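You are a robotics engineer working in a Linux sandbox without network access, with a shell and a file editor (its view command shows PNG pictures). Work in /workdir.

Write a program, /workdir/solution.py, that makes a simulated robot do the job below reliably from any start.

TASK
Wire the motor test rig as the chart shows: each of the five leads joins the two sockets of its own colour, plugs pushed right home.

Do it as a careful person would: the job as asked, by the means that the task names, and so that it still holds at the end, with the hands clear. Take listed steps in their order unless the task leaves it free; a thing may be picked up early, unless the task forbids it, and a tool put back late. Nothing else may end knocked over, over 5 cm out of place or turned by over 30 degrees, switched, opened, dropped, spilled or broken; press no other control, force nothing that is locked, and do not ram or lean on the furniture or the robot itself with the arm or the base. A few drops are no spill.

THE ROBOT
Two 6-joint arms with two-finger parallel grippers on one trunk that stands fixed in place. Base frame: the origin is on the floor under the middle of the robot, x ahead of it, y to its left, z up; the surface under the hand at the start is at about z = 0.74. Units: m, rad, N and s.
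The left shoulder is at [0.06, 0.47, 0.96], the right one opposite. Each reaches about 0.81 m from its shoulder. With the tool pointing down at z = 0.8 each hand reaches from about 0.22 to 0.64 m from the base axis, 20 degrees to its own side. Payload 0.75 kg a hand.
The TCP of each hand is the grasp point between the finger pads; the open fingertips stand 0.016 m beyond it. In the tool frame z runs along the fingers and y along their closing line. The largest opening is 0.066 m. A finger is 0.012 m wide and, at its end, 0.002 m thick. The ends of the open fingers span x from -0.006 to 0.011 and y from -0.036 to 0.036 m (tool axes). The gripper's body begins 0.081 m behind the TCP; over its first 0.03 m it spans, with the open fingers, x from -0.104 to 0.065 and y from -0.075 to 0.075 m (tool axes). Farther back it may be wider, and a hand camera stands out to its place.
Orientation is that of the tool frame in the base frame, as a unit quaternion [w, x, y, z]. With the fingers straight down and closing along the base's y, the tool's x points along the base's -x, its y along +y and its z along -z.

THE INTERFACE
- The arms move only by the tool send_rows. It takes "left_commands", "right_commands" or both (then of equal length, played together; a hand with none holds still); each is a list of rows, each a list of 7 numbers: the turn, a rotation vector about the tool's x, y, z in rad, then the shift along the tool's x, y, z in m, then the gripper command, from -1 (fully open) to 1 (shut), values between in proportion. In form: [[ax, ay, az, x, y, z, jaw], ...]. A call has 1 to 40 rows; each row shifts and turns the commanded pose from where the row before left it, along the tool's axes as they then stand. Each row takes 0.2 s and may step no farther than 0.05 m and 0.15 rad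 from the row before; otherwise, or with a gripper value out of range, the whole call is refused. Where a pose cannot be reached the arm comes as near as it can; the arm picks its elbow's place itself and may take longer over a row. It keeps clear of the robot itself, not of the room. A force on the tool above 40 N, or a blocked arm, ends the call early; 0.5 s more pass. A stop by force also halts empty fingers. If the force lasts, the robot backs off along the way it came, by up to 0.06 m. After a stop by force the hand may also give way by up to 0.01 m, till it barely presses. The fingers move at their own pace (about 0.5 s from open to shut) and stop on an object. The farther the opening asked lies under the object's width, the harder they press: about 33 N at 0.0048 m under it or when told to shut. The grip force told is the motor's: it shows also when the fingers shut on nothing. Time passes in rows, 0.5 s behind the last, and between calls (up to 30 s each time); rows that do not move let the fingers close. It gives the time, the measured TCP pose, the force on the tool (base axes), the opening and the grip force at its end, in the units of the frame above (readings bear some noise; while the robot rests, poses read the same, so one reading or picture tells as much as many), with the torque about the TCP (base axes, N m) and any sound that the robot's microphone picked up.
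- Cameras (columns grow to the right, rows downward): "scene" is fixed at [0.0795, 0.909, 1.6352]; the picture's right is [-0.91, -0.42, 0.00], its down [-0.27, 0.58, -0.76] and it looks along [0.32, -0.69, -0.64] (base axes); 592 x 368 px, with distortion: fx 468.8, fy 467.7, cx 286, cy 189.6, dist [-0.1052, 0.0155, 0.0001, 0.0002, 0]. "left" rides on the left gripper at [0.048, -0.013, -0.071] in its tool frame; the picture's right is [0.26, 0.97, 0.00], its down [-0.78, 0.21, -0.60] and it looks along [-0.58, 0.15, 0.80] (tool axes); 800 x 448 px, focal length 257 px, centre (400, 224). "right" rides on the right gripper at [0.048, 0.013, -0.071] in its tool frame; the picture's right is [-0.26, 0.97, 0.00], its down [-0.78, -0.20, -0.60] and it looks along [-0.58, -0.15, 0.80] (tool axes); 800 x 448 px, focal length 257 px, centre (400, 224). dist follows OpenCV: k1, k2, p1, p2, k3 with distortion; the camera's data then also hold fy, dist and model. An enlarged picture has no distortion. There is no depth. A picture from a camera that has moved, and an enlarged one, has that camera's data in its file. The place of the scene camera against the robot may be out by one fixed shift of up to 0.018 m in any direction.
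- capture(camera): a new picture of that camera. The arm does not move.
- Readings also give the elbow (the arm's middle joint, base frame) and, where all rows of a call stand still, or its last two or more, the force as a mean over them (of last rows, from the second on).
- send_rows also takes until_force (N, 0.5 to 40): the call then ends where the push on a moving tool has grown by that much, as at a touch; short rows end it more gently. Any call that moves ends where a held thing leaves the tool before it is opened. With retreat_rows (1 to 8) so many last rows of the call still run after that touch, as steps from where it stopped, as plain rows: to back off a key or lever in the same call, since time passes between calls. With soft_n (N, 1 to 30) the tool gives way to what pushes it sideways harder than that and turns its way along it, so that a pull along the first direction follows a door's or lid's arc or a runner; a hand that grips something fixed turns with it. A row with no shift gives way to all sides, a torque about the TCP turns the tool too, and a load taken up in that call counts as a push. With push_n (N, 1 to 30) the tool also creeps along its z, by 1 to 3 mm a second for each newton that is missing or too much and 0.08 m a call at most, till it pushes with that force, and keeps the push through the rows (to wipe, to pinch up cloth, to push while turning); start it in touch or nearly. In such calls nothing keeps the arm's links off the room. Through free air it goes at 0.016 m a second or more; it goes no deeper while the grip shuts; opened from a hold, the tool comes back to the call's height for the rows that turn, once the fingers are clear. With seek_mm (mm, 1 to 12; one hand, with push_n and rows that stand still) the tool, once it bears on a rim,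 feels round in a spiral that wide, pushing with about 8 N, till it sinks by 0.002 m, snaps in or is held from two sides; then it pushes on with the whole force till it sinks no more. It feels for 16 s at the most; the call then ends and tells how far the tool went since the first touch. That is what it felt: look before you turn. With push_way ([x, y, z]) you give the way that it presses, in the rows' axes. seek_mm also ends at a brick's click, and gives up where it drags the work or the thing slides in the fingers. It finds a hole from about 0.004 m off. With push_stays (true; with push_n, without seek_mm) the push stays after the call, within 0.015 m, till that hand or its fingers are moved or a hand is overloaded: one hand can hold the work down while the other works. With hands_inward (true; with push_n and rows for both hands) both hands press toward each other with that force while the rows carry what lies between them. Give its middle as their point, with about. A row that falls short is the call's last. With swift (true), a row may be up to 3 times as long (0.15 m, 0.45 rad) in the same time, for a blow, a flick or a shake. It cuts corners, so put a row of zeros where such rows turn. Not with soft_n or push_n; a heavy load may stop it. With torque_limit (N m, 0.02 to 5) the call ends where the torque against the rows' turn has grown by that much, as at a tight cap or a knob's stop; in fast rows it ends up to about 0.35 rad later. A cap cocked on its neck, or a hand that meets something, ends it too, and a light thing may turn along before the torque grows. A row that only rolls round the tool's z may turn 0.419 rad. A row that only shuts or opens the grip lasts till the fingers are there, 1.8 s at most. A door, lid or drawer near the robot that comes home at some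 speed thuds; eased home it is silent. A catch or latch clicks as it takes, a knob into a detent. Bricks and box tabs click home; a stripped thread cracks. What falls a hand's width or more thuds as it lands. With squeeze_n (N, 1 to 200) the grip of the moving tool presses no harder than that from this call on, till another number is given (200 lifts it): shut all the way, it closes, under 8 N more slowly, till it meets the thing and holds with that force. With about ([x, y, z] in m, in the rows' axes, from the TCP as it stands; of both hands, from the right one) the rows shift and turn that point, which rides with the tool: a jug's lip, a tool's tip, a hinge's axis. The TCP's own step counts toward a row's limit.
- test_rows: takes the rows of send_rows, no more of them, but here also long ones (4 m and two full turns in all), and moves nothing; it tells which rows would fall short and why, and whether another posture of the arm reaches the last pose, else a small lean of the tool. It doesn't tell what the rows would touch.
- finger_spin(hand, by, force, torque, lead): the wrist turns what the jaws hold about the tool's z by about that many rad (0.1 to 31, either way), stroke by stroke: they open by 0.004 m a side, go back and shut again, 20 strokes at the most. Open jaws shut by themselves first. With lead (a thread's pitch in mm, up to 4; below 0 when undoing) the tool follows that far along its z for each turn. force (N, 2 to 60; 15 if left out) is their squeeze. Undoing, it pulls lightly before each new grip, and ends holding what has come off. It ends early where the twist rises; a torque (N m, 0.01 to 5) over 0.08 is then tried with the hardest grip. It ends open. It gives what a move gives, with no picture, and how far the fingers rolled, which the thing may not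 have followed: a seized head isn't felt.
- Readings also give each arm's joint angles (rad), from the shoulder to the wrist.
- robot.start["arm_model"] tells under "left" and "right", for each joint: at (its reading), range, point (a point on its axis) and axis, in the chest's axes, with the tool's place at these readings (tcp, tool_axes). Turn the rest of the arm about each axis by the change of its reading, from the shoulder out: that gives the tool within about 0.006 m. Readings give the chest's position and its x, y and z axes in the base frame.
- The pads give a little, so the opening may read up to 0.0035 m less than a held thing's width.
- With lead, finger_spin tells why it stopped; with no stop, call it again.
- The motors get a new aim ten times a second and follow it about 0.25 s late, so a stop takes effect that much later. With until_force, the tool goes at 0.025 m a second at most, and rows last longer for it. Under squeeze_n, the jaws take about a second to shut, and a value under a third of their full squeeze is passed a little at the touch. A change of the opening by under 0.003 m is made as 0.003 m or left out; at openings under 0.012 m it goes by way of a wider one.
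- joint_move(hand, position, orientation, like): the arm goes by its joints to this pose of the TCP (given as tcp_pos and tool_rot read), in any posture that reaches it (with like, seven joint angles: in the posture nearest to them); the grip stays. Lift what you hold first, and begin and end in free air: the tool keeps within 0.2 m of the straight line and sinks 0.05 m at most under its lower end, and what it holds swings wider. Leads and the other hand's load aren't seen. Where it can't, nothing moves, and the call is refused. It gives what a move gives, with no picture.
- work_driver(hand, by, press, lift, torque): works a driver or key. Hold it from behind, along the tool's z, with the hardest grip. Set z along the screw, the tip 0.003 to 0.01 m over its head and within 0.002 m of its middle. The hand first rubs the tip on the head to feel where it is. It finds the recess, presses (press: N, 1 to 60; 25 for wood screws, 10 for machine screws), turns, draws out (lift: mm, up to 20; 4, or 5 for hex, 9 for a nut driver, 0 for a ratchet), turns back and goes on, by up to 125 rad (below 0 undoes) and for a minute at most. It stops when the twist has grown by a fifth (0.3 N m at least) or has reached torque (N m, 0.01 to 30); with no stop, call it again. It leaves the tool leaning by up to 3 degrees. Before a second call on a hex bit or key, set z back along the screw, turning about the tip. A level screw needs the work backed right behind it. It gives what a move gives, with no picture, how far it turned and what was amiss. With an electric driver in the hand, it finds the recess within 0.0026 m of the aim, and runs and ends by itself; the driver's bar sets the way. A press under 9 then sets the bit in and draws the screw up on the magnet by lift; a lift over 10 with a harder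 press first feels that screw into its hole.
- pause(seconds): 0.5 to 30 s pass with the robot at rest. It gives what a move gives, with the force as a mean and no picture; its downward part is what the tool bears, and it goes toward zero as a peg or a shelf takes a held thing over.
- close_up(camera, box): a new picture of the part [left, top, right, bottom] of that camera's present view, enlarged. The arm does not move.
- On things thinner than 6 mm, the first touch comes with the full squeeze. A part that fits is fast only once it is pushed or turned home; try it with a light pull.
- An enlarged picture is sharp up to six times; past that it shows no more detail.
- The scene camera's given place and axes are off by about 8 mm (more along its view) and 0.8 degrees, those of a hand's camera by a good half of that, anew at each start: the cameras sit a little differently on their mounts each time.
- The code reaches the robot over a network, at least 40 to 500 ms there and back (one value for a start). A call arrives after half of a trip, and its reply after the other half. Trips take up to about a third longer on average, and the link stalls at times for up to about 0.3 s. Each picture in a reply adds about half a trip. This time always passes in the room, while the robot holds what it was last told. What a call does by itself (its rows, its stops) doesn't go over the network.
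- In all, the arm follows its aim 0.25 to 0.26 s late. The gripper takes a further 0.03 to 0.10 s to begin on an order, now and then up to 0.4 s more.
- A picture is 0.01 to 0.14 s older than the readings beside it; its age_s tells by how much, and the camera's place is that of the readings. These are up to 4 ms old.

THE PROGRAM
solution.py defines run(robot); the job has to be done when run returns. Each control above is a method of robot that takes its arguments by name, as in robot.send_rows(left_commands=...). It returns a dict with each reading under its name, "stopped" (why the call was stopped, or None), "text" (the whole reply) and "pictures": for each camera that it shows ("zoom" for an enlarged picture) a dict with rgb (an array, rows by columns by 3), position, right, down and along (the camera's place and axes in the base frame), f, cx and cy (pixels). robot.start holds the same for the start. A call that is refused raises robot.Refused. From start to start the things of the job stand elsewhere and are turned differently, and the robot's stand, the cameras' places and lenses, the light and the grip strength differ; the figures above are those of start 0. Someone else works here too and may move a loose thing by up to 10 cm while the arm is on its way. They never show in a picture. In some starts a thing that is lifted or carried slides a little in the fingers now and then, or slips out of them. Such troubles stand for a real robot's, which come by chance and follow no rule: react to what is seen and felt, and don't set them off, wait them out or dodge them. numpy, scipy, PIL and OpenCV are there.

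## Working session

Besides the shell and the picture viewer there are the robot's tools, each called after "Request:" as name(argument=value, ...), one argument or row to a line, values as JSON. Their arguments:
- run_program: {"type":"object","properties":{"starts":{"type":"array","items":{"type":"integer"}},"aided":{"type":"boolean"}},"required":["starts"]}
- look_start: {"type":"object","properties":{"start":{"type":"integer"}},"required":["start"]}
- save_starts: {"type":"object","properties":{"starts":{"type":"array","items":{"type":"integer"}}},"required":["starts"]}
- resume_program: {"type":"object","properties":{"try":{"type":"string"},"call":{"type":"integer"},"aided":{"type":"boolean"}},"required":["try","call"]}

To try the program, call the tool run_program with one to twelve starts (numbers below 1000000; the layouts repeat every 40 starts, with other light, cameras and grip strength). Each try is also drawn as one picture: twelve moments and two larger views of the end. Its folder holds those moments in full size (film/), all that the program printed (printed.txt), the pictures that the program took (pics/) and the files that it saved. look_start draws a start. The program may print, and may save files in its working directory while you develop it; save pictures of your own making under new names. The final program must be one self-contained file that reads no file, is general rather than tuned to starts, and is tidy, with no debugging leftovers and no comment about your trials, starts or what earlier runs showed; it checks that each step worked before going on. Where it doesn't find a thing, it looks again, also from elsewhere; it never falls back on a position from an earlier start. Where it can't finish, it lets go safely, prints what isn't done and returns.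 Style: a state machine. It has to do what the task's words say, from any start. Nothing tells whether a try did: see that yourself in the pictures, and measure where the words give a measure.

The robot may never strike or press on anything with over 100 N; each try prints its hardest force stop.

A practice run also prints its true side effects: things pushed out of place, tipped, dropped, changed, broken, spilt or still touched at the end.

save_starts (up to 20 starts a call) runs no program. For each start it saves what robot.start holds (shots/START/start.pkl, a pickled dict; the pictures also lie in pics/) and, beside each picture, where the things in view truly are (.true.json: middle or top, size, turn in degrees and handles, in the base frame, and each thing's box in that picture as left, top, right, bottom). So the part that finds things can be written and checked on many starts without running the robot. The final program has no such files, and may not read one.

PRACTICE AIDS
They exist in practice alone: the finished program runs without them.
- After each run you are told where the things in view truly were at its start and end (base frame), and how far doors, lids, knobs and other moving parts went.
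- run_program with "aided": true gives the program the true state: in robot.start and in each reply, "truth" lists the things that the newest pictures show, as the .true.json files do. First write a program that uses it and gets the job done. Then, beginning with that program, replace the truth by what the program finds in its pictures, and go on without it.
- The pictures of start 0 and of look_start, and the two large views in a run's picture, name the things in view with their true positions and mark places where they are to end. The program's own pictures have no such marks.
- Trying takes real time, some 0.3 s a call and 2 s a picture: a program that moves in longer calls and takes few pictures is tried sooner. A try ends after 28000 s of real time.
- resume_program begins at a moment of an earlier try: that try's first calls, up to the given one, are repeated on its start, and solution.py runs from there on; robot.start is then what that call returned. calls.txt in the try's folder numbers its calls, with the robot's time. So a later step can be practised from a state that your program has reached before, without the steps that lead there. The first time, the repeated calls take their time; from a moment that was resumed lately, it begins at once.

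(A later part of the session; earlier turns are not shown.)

```bash
cd /workdir; cat src/40_arm.py src/50_station.py
```

```text
# ---------------------------------------------------------------- the arms

class Arm:
    """One arm. Its joints read a little off, so it knows its pose both as read and as it really is."""

    def __init__(self, hand, start):
        self.hand, self.side = hand, 1 if hand == "left" else -1
        self.kinematics = Kinematics(start["arm_model"][hand], np.array(start["chest position"]))
        self.take(start)
        self.command, self.lag, self.opening = self.read, np.zeros(6), WIDEST
        view = View(start["pictures"][hand])
        self.lens = inverse(self.read) @ view.read
        self.mount, self.mount_share = find_mount(view, self.lens, self.width)
        self.errors = np.zeros(12)
        self.optics = view.f[0], view.centre + 0.5, np.array([view.width, view.height])

    def take(self, reply):
        w, x, y, z = reply[self.hand + "_tool_rot"]
        self.read = frame(Rotation.from_quat([x, y, z, w]).as_matrix(), reply[self.hand + "_tcp_pos"])
        self.width = reply[self.hand + "_gripper_width"]
        self.force = np.array(reply[self.hand + "_ft_force"])

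    @property
    def camera(self):
        """The camera's frame in the tool's."""
        return nudge(self.errors[6:]) @ self.mount

    @property
    def joints(self):
        return self.kinematics.solve(self.read, True) + self.errors[:6]

    @property
    def pose(self):
        return self.kinematics.forward(self.joints)

    @property
    def trailing(self):
        """How far the joints now lie behind their command, through friction and sag."""
        return self.kinematics.solve(self.command, True) - self.kinematics.solve(self.read, True)

    def as_read(self, pose):
        return self.kinematics.forward(self.kinematics.solve(pose, True) - self.errors[:6])

    def ease(self, pose):
        """How far the nearest joint is from its limit at this pose, in rad; below zero out of reach."""
        q = self.kinematics.solve(pose)
        if q is None:
            return -1.0
        low, high = self.kinematics.limits.T
        x, y, _ = pose[:3, 3] - self.kinematics.hand * pose[:3, 2]
        off_trunk = max(x - 0.15, y * self.side - 0.22) / 0.15
        return min((q - low).min(), (high - q).min(), q[2] - 0.4, q[4] - 0.15, off_trunk)

    def window(self, target, size):
        """The part of the camera's picture that shows `size` metres round a target."""
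        f, centre, whole = self.optics
        local = apply(inverse(self.pose @ self.camera), target)
        half = whole * np.clip(f * size / max(local[2], 0.01) / whole[1], 1 / 12, 1 / 2)
        middle = np.clip(centre + f * local[:2] / max(local[2], 0.01), half, whole - half)
        return [float(edge) for edge in (*(middle - half), *(middle + half))]

    def view(self, picture):
        """A picture from this hand, with its camera where it really is and the fingers masked."""
        view = View(picture)
        view.joints = self.kinematics.solve(view.read @ inverse(self.lens), True)
        tool = self.kinematics.forward(view.joints + self.errors[:6])
        view.T = tool @ self.camera
        return view.without([apply(tool @ nudge(self.errors[6:]), solid) for solid in finger_solids(self.width)], 0.0007)

    def camera_slopes(self, q):
        """The camera's frame at these joint readings, and how each of the errors turns and shifts it."""
        frames = self.kinematics.chain(q + self.errors[:6])
        tool = frames[-1]
        axes = np.vstack([self.kinematics.axes(frames), tool[:3, :3].T])
        camera = tool @ self.camera
        return camera, slopes(camera, axes, [F[:3, 3] for F in frames] + [tool[:3, 3]] * 2, tool[:3, :3].T)


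def slopes(T, axes, pivots, ways):
    """How the frame T turns and shifts, in its own axes, with turns about `axes` and shifts along `ways`."""
    turns = np.vstack([axes, np.zeros_like(ways)])
    shifts = np.vstack([np.cross(axes, T[:3, 3] - np.array(pivots)), ways])
    return np.hstack([turns @ T[:3, :3], shifts @ T[:3, :3]]).T


class Calibration:
    """The rig's place and both arms' errors, fitted to all the views of the rig so far."""
    SPREAD = np.r_[0.05, 0.1, 0.1, 0.002, np.tile([0.02, 0.02, 0.02, 0.05, 0.03, 0.05] + [0.006] * 3 + [0.0012] * 3, 2)]
    NOISE = np.diag([0.002] * 3 + [0.0006] * 3) ** 2

    def __init__(self, arms, rig):
        self.arms, self.sights = arms, []
        self.prior = np.r_[0, rig[:2, 3], TABLE + SOCKET_HEIGHT, np.zeros(24)]
        self.x, self.covariance = self.prior, np.diag(self.SPREAD ** 2)

    @property
    def rig(self):
        return frame(rot(Z * self.x[0]), self.x[1:4])

    def predict(self, arm, q):
        """The camera's frame in the rig's, and its slopes."""
        camera, by_arm = arm.camera_slopes(q)
        J, k = np.zeros((6, 28)), 4 + 12 * HANDS.index(arm.hand)
        J[:, :4], J[:, k:k + 12] = -slopes(camera, [Z], [self.x[1:4]], np.eye(3)), by_arm
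        return inverse(self.rig) @ camera, J

    def doubt(self, arm, q):
        """Covariance of the camera's frame against the rig."""
        J = self.predict(arm, q)[1]
        return J @ self.covariance @ J.T + self.NOISE

    def add(self, arm, q, camera, covariance):
        """Take in one more view, unless it goes against the others."""
        seen = inverse(self.rig) @ camera
        miss = difference(self.predict(arm, q)[0], seen)
        if miss @ np.linalg.solve(self.doubt(arm, q) + covariance, miss) > 40:
            return False
        self.sights.append((arm, q, seen, np.linalg.inv(covariance + self.NOISE)))
        for _ in range(3):
            H, g = np.diag(self.SPREAD ** -2), (self.prior - self.x) / self.SPREAD ** 2
            for arm, q, seen, weight in self.sights:
                predicted, J = self.predict(arm, q)
                miss = difference(predicted, seen)
                if seen is not self.sights[-1][2] or _:
                    weight = weight / (1 + miss @ weight @ miss / 20)
                H, g = H + J.T @ weight @ J, g + J.T @ weight @ miss
            self.covariance = np.linalg.inv(H)
            self.x = self.x + self.covariance @ g
            for hand, errors in zip(HANDS, self.x[4:].reshape(2, 12)):
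                self.arms[hand].errors = errors
        return True


# ---------------------------------------------------------------- moving and looking

STIFFNESS = np.array([85, 260, 250, 45, 80, 15])
TRAVEL_HEIGHT = TABLE + 0.16


def aimed(arm, target, heading, tilt, distance, pixel):
    """The pose that shows `target` at a distance in the direction `pixel` (right, down; per unit along)."""
    R = tool_axes(heading, tilt)
    return frame(R, target - R @ apply(arm.camera, distance * unit([*pixel, 1])))


def park_pose(arm):
    return frame(tool_axes(0, 0), [0.28, 0.42 * arm.side, 1.0])


class Station:
    """The robot with its two arms and their cameras. One arm works while the other is parked."""

    def __init__(self, robot):
        self.robot = robot
        self.arms = {hand: Arm(hand, robot.start) for hand in HANDS}
        self.calibration = None
        self.seated = set()
        self.heard = ""

    @property
    def rig(self):
        return self.calibration.rig

    @property
    def table(self):
        return self.rig[2, 3] - SOCKET_HEIGHT

    def socket(self, k):
        return self.rig @ frame(p=SOCKET_POINTS[k])

    def seated_solids(self):
        return [apply(self.rig, seated_solid(k)) for k in self.seated]

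    def take(self, arm, reply):
        for each in self.arms.values():
            each.take(reply)
        self.heard += str(reply.get("heard", ""))
        if reply["stopped"] or "out of reach" in reply["text"]:
            arm.command = arm.read
            raise Trouble(reply["stopped"] or "the arm fell short")

    def steer(self, arm, commands, rest):
        """Lead the commanded pose through these poses, and rest for so many rows."""
        rows, jaw = [], 1 - 2 * arm.opening / WIDEST
        for command in commands:
            n = int(np.ceil(max(*np.divide(gap(arm.command, command), (0.048, 0.145)), 1)))
            steps = [blend(arm.command, command, k / n) for k in range(n + 1)]
            rows += [difference(a, b) for a, b in zip(steps, steps[1:])]
            arm.command = command
        rows = [[*map(float, row), float(jaw)] for row in rows + [np.zeros(6)] * rest]
        for k in range(0, len(rows), 40):
            self.take(arm, self.robot.send_rows(**{arm.hand + "_commands": rows[k:k + 40]}))

    def grip(self, arm, opening):
        arm.opening = opening
        self.steer(arm, [], 4)

    def move(self, arm, *poses, step=0.035, rest=1):
        start, path = arm.kinematics.forward(arm.kinematics.solve(arm.command, True) + arm.errors[:6]), []
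        for pose in poses:
            path += arm.kinematics.way(start, pose, step)
            start = pose
        self.steer(arm, [arm.as_read(pose) for pose in path], rest)
        arm.lag = arm.trailing
        distance, angle = gap(arm.read, arm.command)
        if distance > 0.045 or angle > 0.2:
            raise Trouble("the arm is held back")

    def track(self, arm, pose, learn=0.5, force=0 * X, at=0 * X, rest=1):
        """One short step that goes on the way the arm came. The command leads by the joints' lag,
        and by as much more as it takes to bear with `force` at the point `at`."""
        q = arm.kinematics.solve(pose, True)
        lead = arm.lag + arm.kinematics.levers(q, at) @ force / STIFFNESS
        self.steer(arm, [arm.kinematics.forward(q - arm.errors[:6] + lead)], rest)
        arm.lag = arm.lag + learn * (arm.trailing - arm.lag)

    def travel(self, arm, goal):
        """Go over everything on the bench to a pose, with the other arm out of the way."""
        self.park(self.arms[OTHER[arm.hand]])
        self.move(arm, raised(arm.pose, TRAVEL_HEIGHT), raised(goal, TRAVEL_HEIGHT), goal, rest=3)

    def park(self, arm):
        if gap(arm.pose, park_pose(arm))[0] > 0.05:
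            self.move(arm, raised(arm.pose, TRAVEL_HEIGHT), park_pose(arm), step=0.045)

    def reset(self, arm):
        """Bring an empty arm back to its parking place and posture, by its joints."""
        pose = park_pose(arm)
        x, y, z, w = map(float, Rotation.from_matrix(pose[:3, :3]).as_quat())
        like = np.insert(arm.kinematics.solve(pose), 2, 0).tolist()
        self.take(arm, self.robot.joint_move(hand=arm.hand, position=pose[:3, 3].tolist(),
                                             orientation=[w, x, y, z], like=like))
        arm.command = pose

    def look(self, arm, target=None, size=0.0):
        """A picture from a hand, whole or enlarged to show `size` metres round a target."""
        if target is None:
            picture = self.robot.capture(camera=arm.hand)["pictures"][arm.hand]
        else:
            picture = self.robot.close_up(camera=arm.hand, box=arm.window(target, size))["pictures"]["zoom"]
        return arm.view(picture)

    def calibrate(self, view, arm):
        """Use the rig in a picture to correct the arms' errors. Gives the rig's frame in the camera's, or None."""
        if self.calibration is None:
            found = search_rig(view, TABLE + SOCKET_HEIGHT)
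            if found is None:
                return None
            self.calibration = Calibration(self.arms, found[0])
        view = view.without(self.seated_solids(), 0.001)
        distance = np.linalg.norm(view.T[:3, 3] - self.rig[:3, 3])
        doubt = np.diag(self.calibration.doubt(arm, view.joints))
        reach = 2.5 * np.sqrt(doubt[:2].sum() * distance ** 2 + doubt[3:5].sum())
        if reach > 0.015:
            found = search_rig(view, self.rig[2, 3])
            if found:
                view.T, reach = self.rig @ inverse(found[0]) @ found[1], 0.004
        covariance = fit_rig(view, self.rig, min(reach, 0.02), (0.03, 0.01))
        seen = inverse(view.T) @ self.rig
        if covariance is not None and self.calibration.add(arm, view.joints, view.T, covariance):
            return seen
        if not self.calibration.sights:
            self.calibration = None
        return None

    def sight_socket(self, arm, k):
        """Where a socket near the hand is, as this arm reckons in its present posture."""
        seen = self.calibrate(self.look(arm), arm)
        trace("sight", seen is not None and mm(difference(self.socket(k), arm.pose @ arm.camera @ seen @ frame(p=SOCKET_POINTS[k]))))
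        return self.socket(k) if seen is None else arm.pose @ arm.camera @ seen @ frame(p=SOCKET_POINTS[k])

    def view_from_above(self, point, distance, turn=0.0):
        """Bring the better placed hand over a point, looking down on it. Gives the arm."""
        choices = []
        for arm, heading, tilt in itertools.product(self.arms.values(), (0, -25, 25), (0, 12, 24)):
            pose = aimed(arm, point, turn + heading * DEG, tilt * DEG, distance, (0, -0.5))
            at_work = gap(arm.pose, park_pose(arm))[0] > 0.05
            choices.append((min(arm.ease(pose), 0.3) + 0.05 * at_work - 0.002 * (tilt + abs(heading)), arm, pose))
        _, arm, pose = max(choices, key=lambda choice: choice[0])
        self.travel(arm, pose)
        return arm

    def survey(self, arm):
        """Look at the rig from several sides till this arm knows its own errors. True if it does."""
        for y, heading, distance in ((0, 20, 0.36), (0.1, 10, 0.3), (-0.05, 35, 0.3), (0.15, 0, 0.38), (0.05, 25, 0.42)):
            target = np.array([0.5, y * arm.side, TABLE + SOCKET_HEIGHT])
            self.travel(arm, aimed(arm, target, -heading * arm.side * DEG, 35 * DEG, distance, (0.04, -0.5)))
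            view = self.look(arm)
            if self.calibrate(view, arm) is not None:
                break
        else:
            return False
        poses, sockets, good = [], apply(self.rig, SOCKET_POINTS), 0
        for back, y, up, heading, tilt in itertools.product(
                (0.1, 0.17, 0.24), (0, 0.12, 0.24), (0.06, 0.1), (-75, -40, 0, 40, 75), (20, 35)):
            pose = frame(tool_axes(heading * DEG, tilt * DEG), [self.rig[0, 3] - back, y * arm.side, self.rig[2, 3] + up])
            shown = (sample(view.free, view.project(sockets, pose @ arm.camera)) > 0).sum()
            if min(arm.ease(pose), arm.ease(raised(pose, TRAVEL_HEIGHT))) > 0.2 and shown >= 5:
                poses.append(pose)
        for _ in range(min(10, len(poses))):
            doubts = [np.linalg.slogdet(self.calibration.doubt(arm, arm.kinematics.solve(pose)))[1] for pose in poses]
            self.travel(arm, poses.pop(np.argmax(doubts)))
            good += self.calibrate(self.look(arm), arm) is not None
            if good == 5:
                break
        trace("survey", good, _, self.calibration.x[:4], np.round(arm.errors * 1000, 1), arm.mount[:3, 3], arm.mount_share)
        return good >= 3
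```

```bash
cd /workdir; cat src/60_plan.py src/70_bench.py
```

```text
# ---------------------------------------------------------------- choosing how to take a plug

NARROW = 0.018
HEEL = np.array([0.009, 0, 0.015])
BACKS = (0.019, 0.023, 0.016, 0.027)
HOVER = 0.05
RUN_UP = 0.06
CORD = 0.27
TILTS = np.array([25, 30, 20, 35, 15]) * DEG
ROLLS = np.array([0, 8, -8, 16, -16, 24, -24, 32, -32]) * DEG
NEVER = 1e3
HAND_POINTS = np.vstack([np.linspace(a, b, int(np.linalg.norm(b - a) / 0.016) + 2)
                         for solid in finger_solids(NARROW) + PALM for a, b in itertools.combinations(solid, 2)])
HAND_MARGINS = 0.001 + 0.06 * np.linalg.norm(HAND_POINTS - PAD, axis=1)


def rolled(roll):
    return frame(rot(X * roll))


def grip_on(tilt, roll, back=BACKS[0]):
    """The tool's frame in a lying plug's: the fingertips reach down to the bench, `back` behind the shoulder."""
    R = tool_axes(0, tilt)
    depth = (PLUG_RADIUS - (PLUG_RADIUS + 0.002) * abs(np.sin(roll))) / np.cos(roll)
    return rolled(roll) @ frame(R, np.array([-back, 0, -depth]) - R @ HEEL)


class Planner:
    """Rates the ways to hold a plug by the arm's reach and by the hand's room beside the rig."""

    def __init__(self, station):
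        self.station = station

    def room(self, tool, socket=None):
        """How much more room the hand has than it needs, against the rig and the plugs in it."""
        solids = np.array(RIG_SOLIDS + [seated_solid(k) for k in self.station.seated if k != socket])
        points = apply(inverse(self.station.rig) @ tool, HAND_POINTS)
        near = points[:, 0] > -0.07
        outside = np.maximum(solids.min(1) * [1, 1, 0] - Z - points[near, None], points[near, None] - solids.max(1))
        distance = np.linalg.norm(np.maximum(outside, 0), axis=2) + np.minimum(outside.max(2), 0)
        above = (points[:, 2] + SOCKET_HEIGHT - HAND_MARGINS)[HAND_POINTS[:, 2] < -0.02]
        return min(np.min(distance.min(1) - HAND_MARGINS[near], initial=0.02), above.min())

    def strain(self, arm, tool, before, socket=None):
        """The cost of a pose that the hand comes to from `before`."""
        ease = min(arm.ease(tool), arm.ease(before))
        room = self.room(tool, socket) if ease > 0.08 else -1
        if room < -0.006:
            return NEVER
        return 8 * max(0, 0.4 - ease) + 150 * max(0, 0.003 - room) + 2000 * max(0, -room)

    def best_roll(self, rate, weight):
        best = (NEVER, 0.0)
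        for roll in ROLLS:
            if weight * roll ** 2 < best[0]:
                best = min(best, (weight * roll ** 2 + rate(roll), roll))
        return best

    def pick(self, arm, plug, tilt):
        """The cost and the roll for taking a lying plug."""
        def rate(roll):
            tool = plug @ grip_on(tilt, roll)
            return self.strain(arm, tool, shifted(tool, HOVER * Z))
        return self.best_roll(rate, 15)

    def seat(self, arm, k, held):
        """The cost and the roll for putting a plug, held at `held` in the tool's frame, into socket `k`."""
        def rate(roll):
            tool = self.station.socket(k) @ rolled(roll) @ inverse(held)
            return self.strain(arm, tool, shifted(tool, [-RUN_UP, 0, 0.045]), k)
        return self.best_roll(rate, 4)

    def seat_costs(self, k):
        return np.array([[self.seat(arm, k, inverse(grip_on(tilt, 0)))[0] + 10 * (tilt - TILTS[0]) ** 2
                          for tilt in TILTS] for arm in self.station.arms.values()])

    def pick_costs(self, plug):
        return np.array([[self.pick(arm, plug, tilt)[0] for tilt in TILTS] for arm in self.station.arms.values()])

    def hold(self, costs):
        """The cheapest of a table of costs: (cost, arm, tilt)."""
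        hand, tilt = np.unravel_index(costs.argmin(), costs.shape)
        return costs.min(), self.station.arms[HANDS[hand]], TILTS[tilt]

    def resting_place(self, arm, k, others):
        """Where this arm can lay down its plug so that it can be taken on to socket `k`: the plug's frame."""
        seat_costs, best = self.seat_costs(k), (NEVER, None)
        mates = [self.station.socket(m)[:3, 3] for m in self.station.seated if SOCKETS[m][0] == SOCKETS[k][0]]
        for back, y, heading in itertools.product((0.1, 0.14, 0.18), np.arange(-0.28, 0.29, 0.04), (-45, 0, 45)):
            plug = plug_frame([self.station.rig[0, 3] - back, y, self.station.table + PLUG_RADIUS], heading * DEG)
            tool, middle = plug @ grip_on(TILTS[0], 0), middle_of(plug)
            cost = 5 * np.linalg.norm(tool[:3, 3] - arm.pose[:3, 3]) + 0.5 * gap(tool, arm.pose)[1]
            cost += sum(100 * max(0, 0.06 - np.linalg.norm(middle_of(other) - middle)) for other in others)
            cost += sum(100 * max(0, np.linalg.norm(mate - 0.04 * X - middle) - CORD + 0.03) for mate in mates)
            if cost + seat_costs.min() < best[0]:
                cost += self.strain(arm, tool, shifted(tool, HOVER * Z))
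            if cost + seat_costs.min() < best[0]:
                cost += (self.pick_costs(plug) + seat_costs).min()
                best = min(best, (cost, plug), key=lambda choice: choice[0])
        return best[1]


# ---------------------------------------------------------------- what lies on the bench

LOOK_DISTANCE, LOOK_SIZE = 0.22, 0.085
LANDMARKS = np.array([[0.016, 0, 0], [-0.015, 0.009, 0], [-0.015, -0.009, 0], [-0.045, 0, 0]])


class Lying:
    """A plug seen on the bench. `crowding` tells, for each of BACKS, how much lies where the fingers would go."""

    def __init__(self, colour, plug, merit=1.0, crowding=np.zeros(len(BACKS))):
        self.colour, self.frame, self.merit, self.crowding = colour, plug, merit, crowding
        self.middle, self.fresh = middle_of(plug), True


def crowding_of(view, plug):
    view = view.without([apply(plug, part) for part in PARTS], 0.0008)
    footprint = box(np.arange(-0.002, 0.0111, 0.001), (-0.012, -0.0105, -0.009, -0.0075, 0.0075, 0.009, 0.0105, 0.012), [-0.003])
    uv = view.project(apply(plug, footprint - np.outer(BACKS, X)[:, None]))
    return (np.max([sample(view.likeness(colour), uv) for colour in COLOURS], axis=0) > 0.2).mean(1)


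class Bench:
    """The loose plugs, as last seen."""

    def __init__(self, station):
        self.station, self.plugs = station, []

    def open_sockets(self, colour):
        return [k for k, socket in enumerate(SOCKETS) if socket[0] == colour and k not in self.station.seated]

    def loose(self, colour):
        return [plug for plug in self.plugs if plug.colour == colour]

    def missing(self, colour):
        return len(self.loose(colour)) < len(self.open_sockets(colour))

    def disturb(self):
        for plug in self.plugs:
            plug.fresh = False

    def read(self, view, point, reach):
        """Take in what a picture shows within `reach` of a point."""
        station = self.station
        view = view.without([apply(station.rig, solid) for solid in RIG_SOLIDS] + station.seated_solids(), 0.0)
        area = (point[0] - reach, point[0] + reach, point[1] - reach, point[1] + reach)
        self.plugs = [plug for plug in self.plugs if not view.shows(apply(plug.frame, LANDMARKS)).all()
                      or abs(plug.middle - point).max() > reach - 0.02]
        for colour in filter(self.open_sockets, COLOURS):
            for plug, merit in lying_plugs(view, colour, station.table + PLUG_RADIUS, area):
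                trace("  saw", colour, mm(middle_of(plug)[:2]), round(heading_of(plug) / DEG), round(merit, 2), level=1)
                if merit > 0.68:
                    self.note(Lying(colour, plug, merit, crowding_of(view, plug)))

    def note(self, new):
        same = [plug for plug in self.loose(new.colour) if np.linalg.norm(plug.middle - new.middle) < 0.02]
        if all(not plug.fresh or plug.merit < new.merit + 0.1 for plug in same):
            self.plugs = [plug for plug in self.plugs if plug not in same] + [new]
        ranked = sorted(self.loose(new.colour), key=lambda plug: -plug.merit - 0.15 * plug.fresh)
        self.plugs = [plug for plug in self.plugs if plug not in ranked[len(self.open_sockets(new.colour)):]]

    def look_at(self, point, turn=0.0):
        arm = self.station.view_from_above(point, LOOK_DISTANCE, turn)
        self.read(self.station.look(arm, point, LOOK_SIZE), point, 0.17)

    def spots(self):
        """Points from which the whole bench in front of the rig is seen, in an order that is short to go."""
        rows = self.station.rig[0, 3] - np.array([0.04, 0.14, 0.24])
        return [np.array([x, y, self.station.table]) for n, y in enumerate((-0.36, -0.18, 0, 0.18, 0.36))
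                for x in rows[::(-1) ** n]]
```

```bash
cd /workdir; cat src/80_job.py src/90_run.py; cat tmp/explib.py tmp/dev.py tmp/build.sh tmp/lib.py
```

```text
# ---------------------------------------------------------------- the job

CARRY_HEIGHT = SOCKET_HEIGHT + 0.048
HOME = 0.003
MISS_OFFSETS = np.array([[0, 0, 0], [0, 0, 0], [0, 0, 2], [0, 0, -2], [0, 2, 0], [0, -2, 0]]) / 1000
SPANS = {"blue": ("yellow", "green"), "red": ("black",)}
MOST_PICKS, MOST_TROUBLES = 45, 20


class Job:
    """The state machine. Each state does one step, checks it, and gives the next state."""

    def __init__(self, robot):
        self.robot, self.station = robot, Station(robot)
        self.bench, self.planner = Bench(self.station), Planner(self.station)
        self.arm = self.plug = self.tilt = self.relay = self.k = None
        self.held = self.roll = self.socket = self.bias = None
        self.picks = self.troubles = self.misses = self.checks = 0
        self.failures = dict.fromkeys(COLOURS, 0)
        self.searches = dict.fromkeys(COLOURS, 0)
        self.last_seen, self.unsure = {}, set()

    def run(self):
        state = self.survey
        while state:
            try:
                trace(state.__name__.upper(), level=1)
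                state = state()
            except (Trouble, self.robot.Refused) as trouble:
                print(f"{state.__name__}: {trouble}")
                self.troubles += 1
                state = self.recover if state != self.finish else None

    # ---- finding things

    def survey(self):
        for arm in self.station.arms.values():
            self.arm = arm
            if not self.station.survey(arm):
                raise Trouble("the rig isn't seen well")
        return self.scan

    def scan(self):
        for spot in self.bench.spots():
            if any(map(self.bench.missing, COLOURS)):
                self.bench.look_at(spot)
        trace("scan", [(p.colour, mm(p.middle[:2]), round(p.merit, 2), p.crowding.min().round(2)) for p in self.bench.plugs])
        return self.choose

    def search(self, colour):
        """Look for a plug, first where one was last seen, and each time from another side."""
        turn = (0, 60, -60)[self.searches[colour]] * DEG
        near = self.last_seen.get(colour, self.station.rig[:3, 3])
        for spot in sorted(self.bench.spots(), key=lambda spot: np.linalg.norm(spot - near)):
            self.bench.look_at(spot, turn)
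            if not self.bench.missing(colour):
                return
        self.searches[colour] += 1

    # ---- choosing

    def choose(self):
        bench = self.bench
        if self.picks > MOST_PICKS or self.troubles > MOST_TROUBLES:
            return self.finish
        if self.unsure:
            return self.check
        for colour in COLOURS:
            if bench.missing(colour) and self.searches[colour] < (1 if bench.plugs else 3):
                trace("search", colour)
                self.search(colour)
                return self.choose
        options = [self.option(plug) for plug in bench.plugs]
        options = [option for option in options if option[0] < NEVER / 2]
        if not options:
            self.checks += 1
            self.unsure = set(self.station.seated)
            return self.check if self.checks == 1 and self.unsure else self.finish
        _, self.plug, self.k, self.arm, self.tilt, self.relay = min(options, key=lambda option: option[0])
        self.last_seen[self.plug.colour] = self.plug.middle
        if self.plug.fresh:
            return self.take
        bench.look_at(self.plug.middle)
        if self.plug in bench.plugs:
            bench.plugs.remove(self.plug)
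        return self.choose

    def option(self, plug):
        """The best way to go on with a plug: (cost, plug, socket, arm, tilt, whether it is laid down on the way)."""
        bench, station = self.bench, self.station
        sockets = bench.open_sockets(plug.colour)
        mates = [other.middle[1] for other in bench.loose(plug.colour) if other is not plug]
        leftmost = plug.middle[1] > mates[0] if mates else plug.frame[1, 0] > 0
        k = sockets[0 if leftmost else -1]
        picks, seats = self.planner.pick_costs(plug.frame), self.planner.seat_costs(k)
        relay = picks.min() + seats.min() + 5 < (picks + seats).min()
        cost, arm, tilt = self.planner.hold(picks + (seats.min() + 5 if relay else seats))
        before = -apply(inverse(station.rig), plug.middle)[0]
        cost += 4 * before - 120 * max(0, 0.09 - before) + 15 * plug.crowding.min() + 2 * self.failures[plug.colour]
        cost += 3 * any(map(bench.open_sockets, SPANS.get(plug.colour, ()))) - 4 * (len(sockets) == 1)
        return cost, plug, k, arm, tilt, relay

    # ---- taking a plug

    def holding(self):
        return self.arm.opening == 0 and self.arm.width > 0.006

    def find_again(self):
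        """Look closely at the chosen plug. False if it no longer lies there."""
        old = self.plug
        self.bench.disturb()
        self.bench.read(self.station.look(self.arm, old.middle, 0.04), old.middle, 0.05)
        for plug in self.bench.loose(old.colour):
            if plug.fresh and gap(plug.frame, old.frame)[0] < 0.012 and gap(plug.frame, old.frame)[1] < 0.25:
                self.plug = plug
                return True
        if old in self.bench.plugs:
            self.bench.plugs.remove(old)
        return False

    def take(self):
        station, arm = self.station, self.arm
        self.picks += 1
        roll = self.planner.pick(arm, self.plug.frame, self.tilt)[1]
        trace("take", self.plug.colour, mm(self.plug.middle[:2]), round(heading_of(self.plug.frame) / DEG), "->", self.k,
              arm.hand, round(self.tilt / DEG), round(roll / DEG), "relay" * int(self.relay), self.plug.crowding.round(2))

        def over(height, back=BACKS[0]):
            lying = plug_frame([*self.plug.frame[:2, 3], station.table + PLUG_RADIUS], heading_of(self.plug.frame))
            return shifted(lying @ grip_on(self.tilt, roll, back), height * Z)

        arm.opening = NARROW
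        station.travel(arm, over(HOVER))
        station.track(arm, over(0.035), rest=2)
        if not self.find_again():
            trace("gone")
            return self.choose
        order = np.roll(np.arange(len(BACKS)), self.failures[self.plug.colour])
        back = BACKS[min(zip(self.plug.crowding + 0.02 * order, range(len(BACKS))))[1]]
        for height in (0.022, 0.013, 0.006):
            station.track(arm, over(height, back))
        station.track(arm, over(-0.001, back), learn=0)
        down = (arm.pose - over(0, back))[:3, 3]
        station.grip(arm, 0)
        nominal = inverse(grip_on(self.tilt, 0, back))
        self.held, share = self.look_at_held(nominal)
        trace("  grip", round(back * 1000), self.plug.crowding.round(2), "off", mm(down), "w", arm.width, self.tell_held(nominal), round(share, 2))
        if not 0.008 < arm.width < 0.0115:
            self.failures[self.plug.colour] += 1
            return self.let_go
        if share < 0.5:
            self.held = nominal
        self.bench.plugs.remove(self.plug)
        self.misses, self.bias = 0, np.zeros(3)
        return self.lift

    def tell_held(self, nominal):
        D = inverse(nominal) @ self.held
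        return "held %s pitch %.0f" % (mm(D[:3, 3]), np.arcsin(D[2, 0]) / DEG)

    def look_at_held(self, guess):
        view = self.station.look(self.arm, apply(self.arm.pose @ guess, -0.008 * X), 0.03)
        return held_plug(view, self.plug.colour, self.arm.pose, guess)

    def let_go(self):
        """Open the fingers a little and draw the hand up."""
        self.station.grip(self.arm, NARROW + 0.003)
        self.station.move(self.arm, shifted(self.arm.pose, 0.07 * Z))
        self.bench.disturb()
        return self.choose

    def lift(self):
        station, arm = self.station, self.arm
        self.bench.disturb()
        above = raised(arm.pose, station.table + CARRY_HEIGHT)
        away = min(0, station.rig[0, 3] - 0.085 - above[0, 3])
        toward = np.clip(station.socket(self.k)[1, 3] - above[1, 3], away, -away)
        station.move(arm, shifted(arm.pose, 0.055 * Z), shifted(above, [away, toward, 0]), step=0.02)
        if not self.holding():
            raise Trouble("the plug slipped out")
        return self.lay_down if self.relay else self.carry

    def lowered(self, pose):
        """This pose, so low that the fingers or the held plug nearly touch the bench."""
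        points = np.vstack([apply(self.held, np.vstack(PARTS))] + finger_solids(NARROW))
        return shifted(pose, (self.station.table + 0.003 - apply(pose, points)[:, 2].min()) * Z)

    def lower(self):
        goal = self.lowered(self.arm.pose)
        self.station.move(self.arm, shifted(goal, 0.025 * Z), step=0.02)
        for height in (0.012, 0.004, 0):
            self.station.track(self.arm, shifted(goal, height * Z))

    def lay_down(self):
        """Put the plug where it can be taken well, by this hand or the other."""
        station, arm = self.station, self.arm
        place = self.planner.resting_place(arm, self.k, [plug.frame for plug in self.bench.plugs])
        if place is not None:
            trace("lay", mm(middle_of(place)[:2]), round(heading_of(place) / DEG))
            height = station.table + CARRY_HEIGHT
            station.move(arm, raised(arm.pose, height), raised(place @ grip_on(TILTS[0], 0), height), step=0.02)
        self.lower()
        self.bench.note(Lying(self.plug.colour, arm.pose @ self.held))
        return self.let_go

    # ---- plugging it in

    def aim(self, depth, aside=0 * X):
        """The tool's pose with the pin's tip so deep in the socket."""
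        plug = frame(rot(X * self.roll), (depth - PIN_LENGTH) * X + aside - self.bias)
        return self.socket @ plug @ inverse(self.held)

    def tip(self):
        return apply(inverse(self.socket) @ self.arm.pose @ self.held, PIN_LENGTH * X) + self.bias

    def bear(self, depth, aside, force):
        self.station.track(self.arm, self.aim(depth, aside), 0, force * self.socket[:3, 0], self.socket[:3, 3])

    def carry(self):
        station, arm = self.station, self.arm
        cost, self.roll = self.planner.seat(arm, self.k, self.held)
        if cost > 15 or self.misses >= len(MISS_OFFSETS):
            self.failures[self.plug.colour] += 1
            return self.lay_down
        self.socket = station.socket(self.k)
        start = self.aim(-0.045)
        if gap(arm.pose, start)[0] > 0.035:
            height = station.table + CARRY_HEIGHT
            station.move(arm, raised(arm.pose, height), raised(start, height), step=0.02)
        station.move(arm, start, self.aim(-0.028), step=0.015)
        return self.line_up

    def line_up(self):
        station, arm = self.station, self.arm
        station.track(arm, self.aim(-0.02))
        station.track(arm, self.aim(-0.014), rest=3)
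        if not self.holding():
            raise Trouble("the plug slipped out")
        self.socket = station.sight_socket(arm, self.k)
        before = self.held
        held, share = self.look_at_held(before)
        if share > 0.5:
            self.held = held
        trace("  line", self.tell_held(before), round(share, 2), "roll", round(self.roll / DEG), "tip", mm(self.tip()))
        if np.linalg.norm(self.tip() + 0.014 * X) > 0.006 or gap(before, self.held)[1] > 0.1:
            return self.back_off
        return self.enter

    def back_off(self):
        self.misses += 1
        self.station.move(self.arm, self.arm.pose @ frame(p=-0.03 * self.held[:3, 0]), step=0.01)
        return self.carry

    def enter(self):
        """Lead the pin into the hole with a light push."""
        station, arm, aside = self.station, self.arm, MISS_OFFSETS[self.misses]
        for depth in (-0.009, -0.006, -0.004, -0.003, -0.0025):
            station.track(arm, self.aim(depth, aside))
            if depth > -0.005 and np.linalg.norm((self.tip() - aside)[1:]) < 0.001:
                break
        tips = [self.tip()]
        for depth, force in ((0, 0), (0.002, 1), (0.003, 4), (0.004, 7), (0.004, 9)):
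            self.bear(depth, aside, force)
            tips.append(self.tip())
            if self.tip()[0] > 0.003:
                trace("  in", " |".join(map(mm, tips)))
                return self.push
        trace("  MISS", " |".join(map(mm, tips)))
        ray = unit(self.tip() - apply(inverse(self.socket), (arm.pose @ arm.camera)[:3, 3]))
        self.bias = self.bias - np.clip(self.tip()[0], -0.003, 0.003) * ray / max(ray[0], 0.5)
        self.bear(0, aside, 0)
        return self.back_off

    def push(self):
        """Push straight on, harder and harder, till the plug snaps home."""
        station, arm = self.station, self.arm
        aside, force, station.heard = self.tip() * [0, 1, 1], 4, ""
        steps = []
        try:
            for _ in range(16):
                force += 2.5 * (np.linalg.norm(arm.force) < 33)
                self.bear(self.tip()[0] + 0.001, aside, force)
                steps.append("%.1f/%.0f" % (self.tip()[0] * 1000, np.linalg.norm(arm.force)))
                if "snap" in station.heard or self.tip()[0] > PIN_LENGTH + 0.006:
                    break
            self.bear(self.tip()[0], aside, 0)
        except Trouble as trouble:
            print(f"push: {trouble}")
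        trace("  push", *steps, station.heard or "NO SNAP", mm(self.tip()))
        if "snap" not in station.heard and self.holding():
            out = plug_in_socket(station.look(arm, apply(self.socket, -0.02 * X), 0.03), self.plug.colour, self.socket)
            if out is None or out > 0.013:
                return self.back_off
        return self.release

    def release(self):
        station, arm = self.station, self.arm
        station.grip(arm, NARROW + 0.003)
        station.move(arm, arm.pose @ frame(p=-0.06 * Z), step=0.015, rest=3)
        station.seated.add(self.k)
        self.checks = 0
        return self.judge(arm, self.k)

    def judge(self, arm, k):
        """See whether a socket has its plug right home, and give the state that follows from it."""
        station, colour = self.station, SOCKETS[k][0]
        self.unsure.discard(k)
        socket = station.sight_socket(arm, k)
        out = plug_in_socket(station.look(arm, apply(socket, -0.02 * X), 0.035), colour, socket)
        if out is None:
            station.seated.discard(k)
            self.failures[colour] += 1
            self.last_seen[colour] = socket[:3, 3]
        elif out > HOME:
            self.k, self.plug = k, Lying(colour, station.socket(k) @ frame(p=-out * X))
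            return self.take_in_socket
        return self.choose

    def take_in_socket(self):
        """Grip a plug that sticks in its socket short of home."""
        station = self.station
        self.picks += 1
        _, arm, tilt = self.planner.hold(self.planner.seat_costs(self.k))
        self.arm, self.held = arm, inverse(grip_on(tilt, 0, BACKS[1]))
        self.roll, self.socket, self.bias = self.planner.seat(arm, self.k, self.held)[1], station.socket(self.k), 0 * X
        depth = apply(inverse(self.socket) @ self.plug.frame, PIN_LENGTH * X)[0]
        arm.opening = NARROW + 0.003
        station.travel(arm, self.aim(depth - 0.025, 0.04 * Z))
        for step in (0.6, 0.35, 0.15, 0):
            station.track(arm, self.aim(depth - 0.025 * step, 0.04 * step * Z))
        station.grip(arm, 0)
        station.seated.discard(self.k)
        return self.push if self.holding() else self.release

    def check(self):
        """Look at the sockets that aren't known to be right."""
        k = min(self.unsure)
        self.arm = self.station.view_from_above(apply(self.station.socket(k), -0.02 * X), 0.16)
        return self.judge(self.arm, k)

    # ---- when things go wrong, and the end

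    def recover(self):
        """Let go of the plug where it does no harm, and bring the arms back to their parking places."""
        station, arm = self.station, self.arm
        if self.troubles > MOST_TROUBLES + 3:
            return self.finish
        self.bench.disturb()
        if self.plug is not None and arm.opening == 0:
            self.last_seen[self.plug.colour] = arm.pose[:3, 3]
            self.failures[self.plug.colour] += 1
            try:
                if self.holding() and arm.pose[0, 3] < station.rig[0, 3] - 0.04:
                    self.lower()
            finally:
                station.grip(arm, NARROW + 0.003)
        for arm in station.arms.values():
            if gap(arm.pose, park_pose(arm))[0] > 0.05:
                station.move(arm, raised(arm.pose, TRAVEL_HEIGHT), step=0.02)
                station.reset(arm)
        return self.choose if self.picks else self.survey

    def finish(self):
        for k, (colour, label, _) in enumerate(SOCKETS):
            if k not in self.station.seated:
                print(f"not done: socket {k + 1} from the left ({colour}, {label}) has no plug")
        for arm in self.station.arms.values():
            arm.opening = max(arm.opening, NARROW)
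            self.station.park(arm)
        trace("END", sorted(self.station.seated), "picks", self.picks, "troubles", self.troubles)


def run(robot):
    Job(robot).run()
import pickle,time
np.set_printoptions(precision=4,suppress=True,linewidth=200)
def reading_pose(r,h):
    q=r[h+'_tool_rot']; return frame(Rotation.from_quat(list(q[1:])+[q[0]]).as_matrix(),r[h+'_tcp_pos'])
def joints(r,h): return np.array(r[h+'_joint angles'])[[0,1,3,4,5,6]]
def brief(r): return ' | '.join(l for l in r['text'].split('\n') if not l.startswith(('left_','right_','chest','clock')) and 'joints allow' not in l)
def mm(v): return ' '.join('%.1f'%(1000*x) for x in v)
REC=None
def trace(*a,level=0):
    if REC is None:
        if level<=globals().get('VERBOSE',0): print(*a)
    else:
        with open('trace.txt','a') as f: print('%s%d'%('.'*level,len(REC.log)),*a,file=f)
class Rec:
    """records all calls"""
    def __init__(s,robot): s._r=robot; s.start=robot.start; s.Refused=robot.Refused; s.log=[]; s.st=None; s.truth=robot.start.get('truth')
    def __getattr__(s,n):
        f=getattr(s._r,n)
        def g(**k):
            r=f(**k); d=dict(r); st=s.st
            if r.get('truth'): s.truth=r['truth']
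            e=dict(name=n,args=k,reply=d,cmd={h:a.command for h,a in st.arms.items()})
            if d.get('pictures'):
                d['pictures']={c:dict(p,rgb=cv2.imencode('.jpg',np.ascontiguousarray(p['rgb']),[cv2.IMWRITE_JPEG_QUALITY,97,cv2.IMWRITE_JPEG_SAMPLING_FACTOR,cv2.IMWRITE_JPEG_SAMPLING_FACTOR_444])[1]) for c,p in d['pictures'].items()}
                e['x']=st.calibration and st.calibration.x; e['cov']=st.calibration and st.calibration.covariance; e['seated']=set(st.seated)
            if r.get('stopped') or 'out of reach' in r.get('text',''): trace('STOP',brief(r)[:300])
            s.log.append(e); return r
        return g
    def save(s): pickle.dump(dict(start=dict(s.start),log=s.log),open('log.pkl','wb'))
def true_plugs(truth):
    out=[]
    for t in truth:
        if t['name'].endswith('plug'):
            c=t['name'].split()[0]; ends=[e for l in truth if l['name']==c+' lead' for e in l['corners']]
            if not ends: continue
            e=min(ends,key=lambda e:np.linalg.norm(np.subtract(e,t['centre']))); d=np.subtract(t['centre'],e)
            hd=np.arctan2(d[1],d[0]); out.append((c,plug_frame(np.array(t['centre'])+0.011*unit(d*[1,1,0]),hd)))
    return out
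def run(robot):
    global REC
    cv2.setNumThreads(1); t=time.time()
    REC=Rec(robot); job=Job(REC); REC.st=job.station
    try: job.run()
    finally:
        REC.save(); print('seated',len(job.station.seated),'picks',job.picks,'troubles',job.troubles,'real %.0f cpu %.0f'%(time.time()-t,time.process_time()))
#!/bin/bash
# usage: build.sh [experiment.py]
cd /workdir
if [ -n "$1" ]; then cat $(ls src/[0-8]*.py) tmp/explib.py $1 > solution.py; else cat src/*.py > solution.py; fi
python3 -c "import ast;ast.parse(open('/workdir/solution.py').read())" && wc -l solution.py
import glob,sys,pickle,os,time
import numpy as np
for _f in sorted(glob.glob('/workdir/src/*.py'))+['/workdir/tmp/explib.py']:
    exec(compile(open(_f).read(),_f,'exec'),globals())
sys.path.insert(0,'/workdir/tmp')
from mont import mont
class Fake:
    def __init__(s,start): s.start=start
def load(run):
    D=pickle.load(open(glob.glob(f'/workdir/runs/{run}*/log.pkl')[0],'rb')); return Station(Fake(D['start'])),D
def picture(D,i):
    p=dict(list(D['log'][i]['reply']['pictures'].values())[0])
    if p['rgb'].ndim<3: p['rgb']=cv2.imdecode(p['rgb'],1)
    return p
def logview(st,D,i):
    c=D['log'][i]; a=st.arms[c['args']['camera']]
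    r=[k['reply'] for k in D['log'][:i] if 'left_tcp_pos' in k['reply']][-1]
    for b in st.arms.values(): b.take(r)
    if c.get('x') is not None:
        st.calibration=Calibration(st.arms,np.eye(4)); st.calibration.x=c['x']; st.calibration.covariance=c['cov']; st.seated=set(c['seated'])
        for h,e in zip(HANDS,c['x'][4:].reshape(2,12)): st.arms[h].errors=e
    return a.view(picture(D,i)),a
def show(v,pts=(),mask=True):
    im=(np.clip(v.rgb,0,1)**0.7*255).astype(np.uint8)[:,:,::-1].copy()
    if mask: cv2.drawContours(im,cv2.findContours((v.free<.5).astype(np.uint8),cv2.RETR_LIST,cv2.CHAIN_APPROX_NONE)[0],-1,(255,0,255),1)
    for uv,c in pts:
        for p in np.reshape(uv,(-1,2)):
            if np.all(np.abs(p)<5000): cv2.circle(im,(int(round(p[0]*16)),int(round(p[1]*16))),12,c,-1,cv2.LINE_AA,4)
    return im[::-1,::-1].copy()
```

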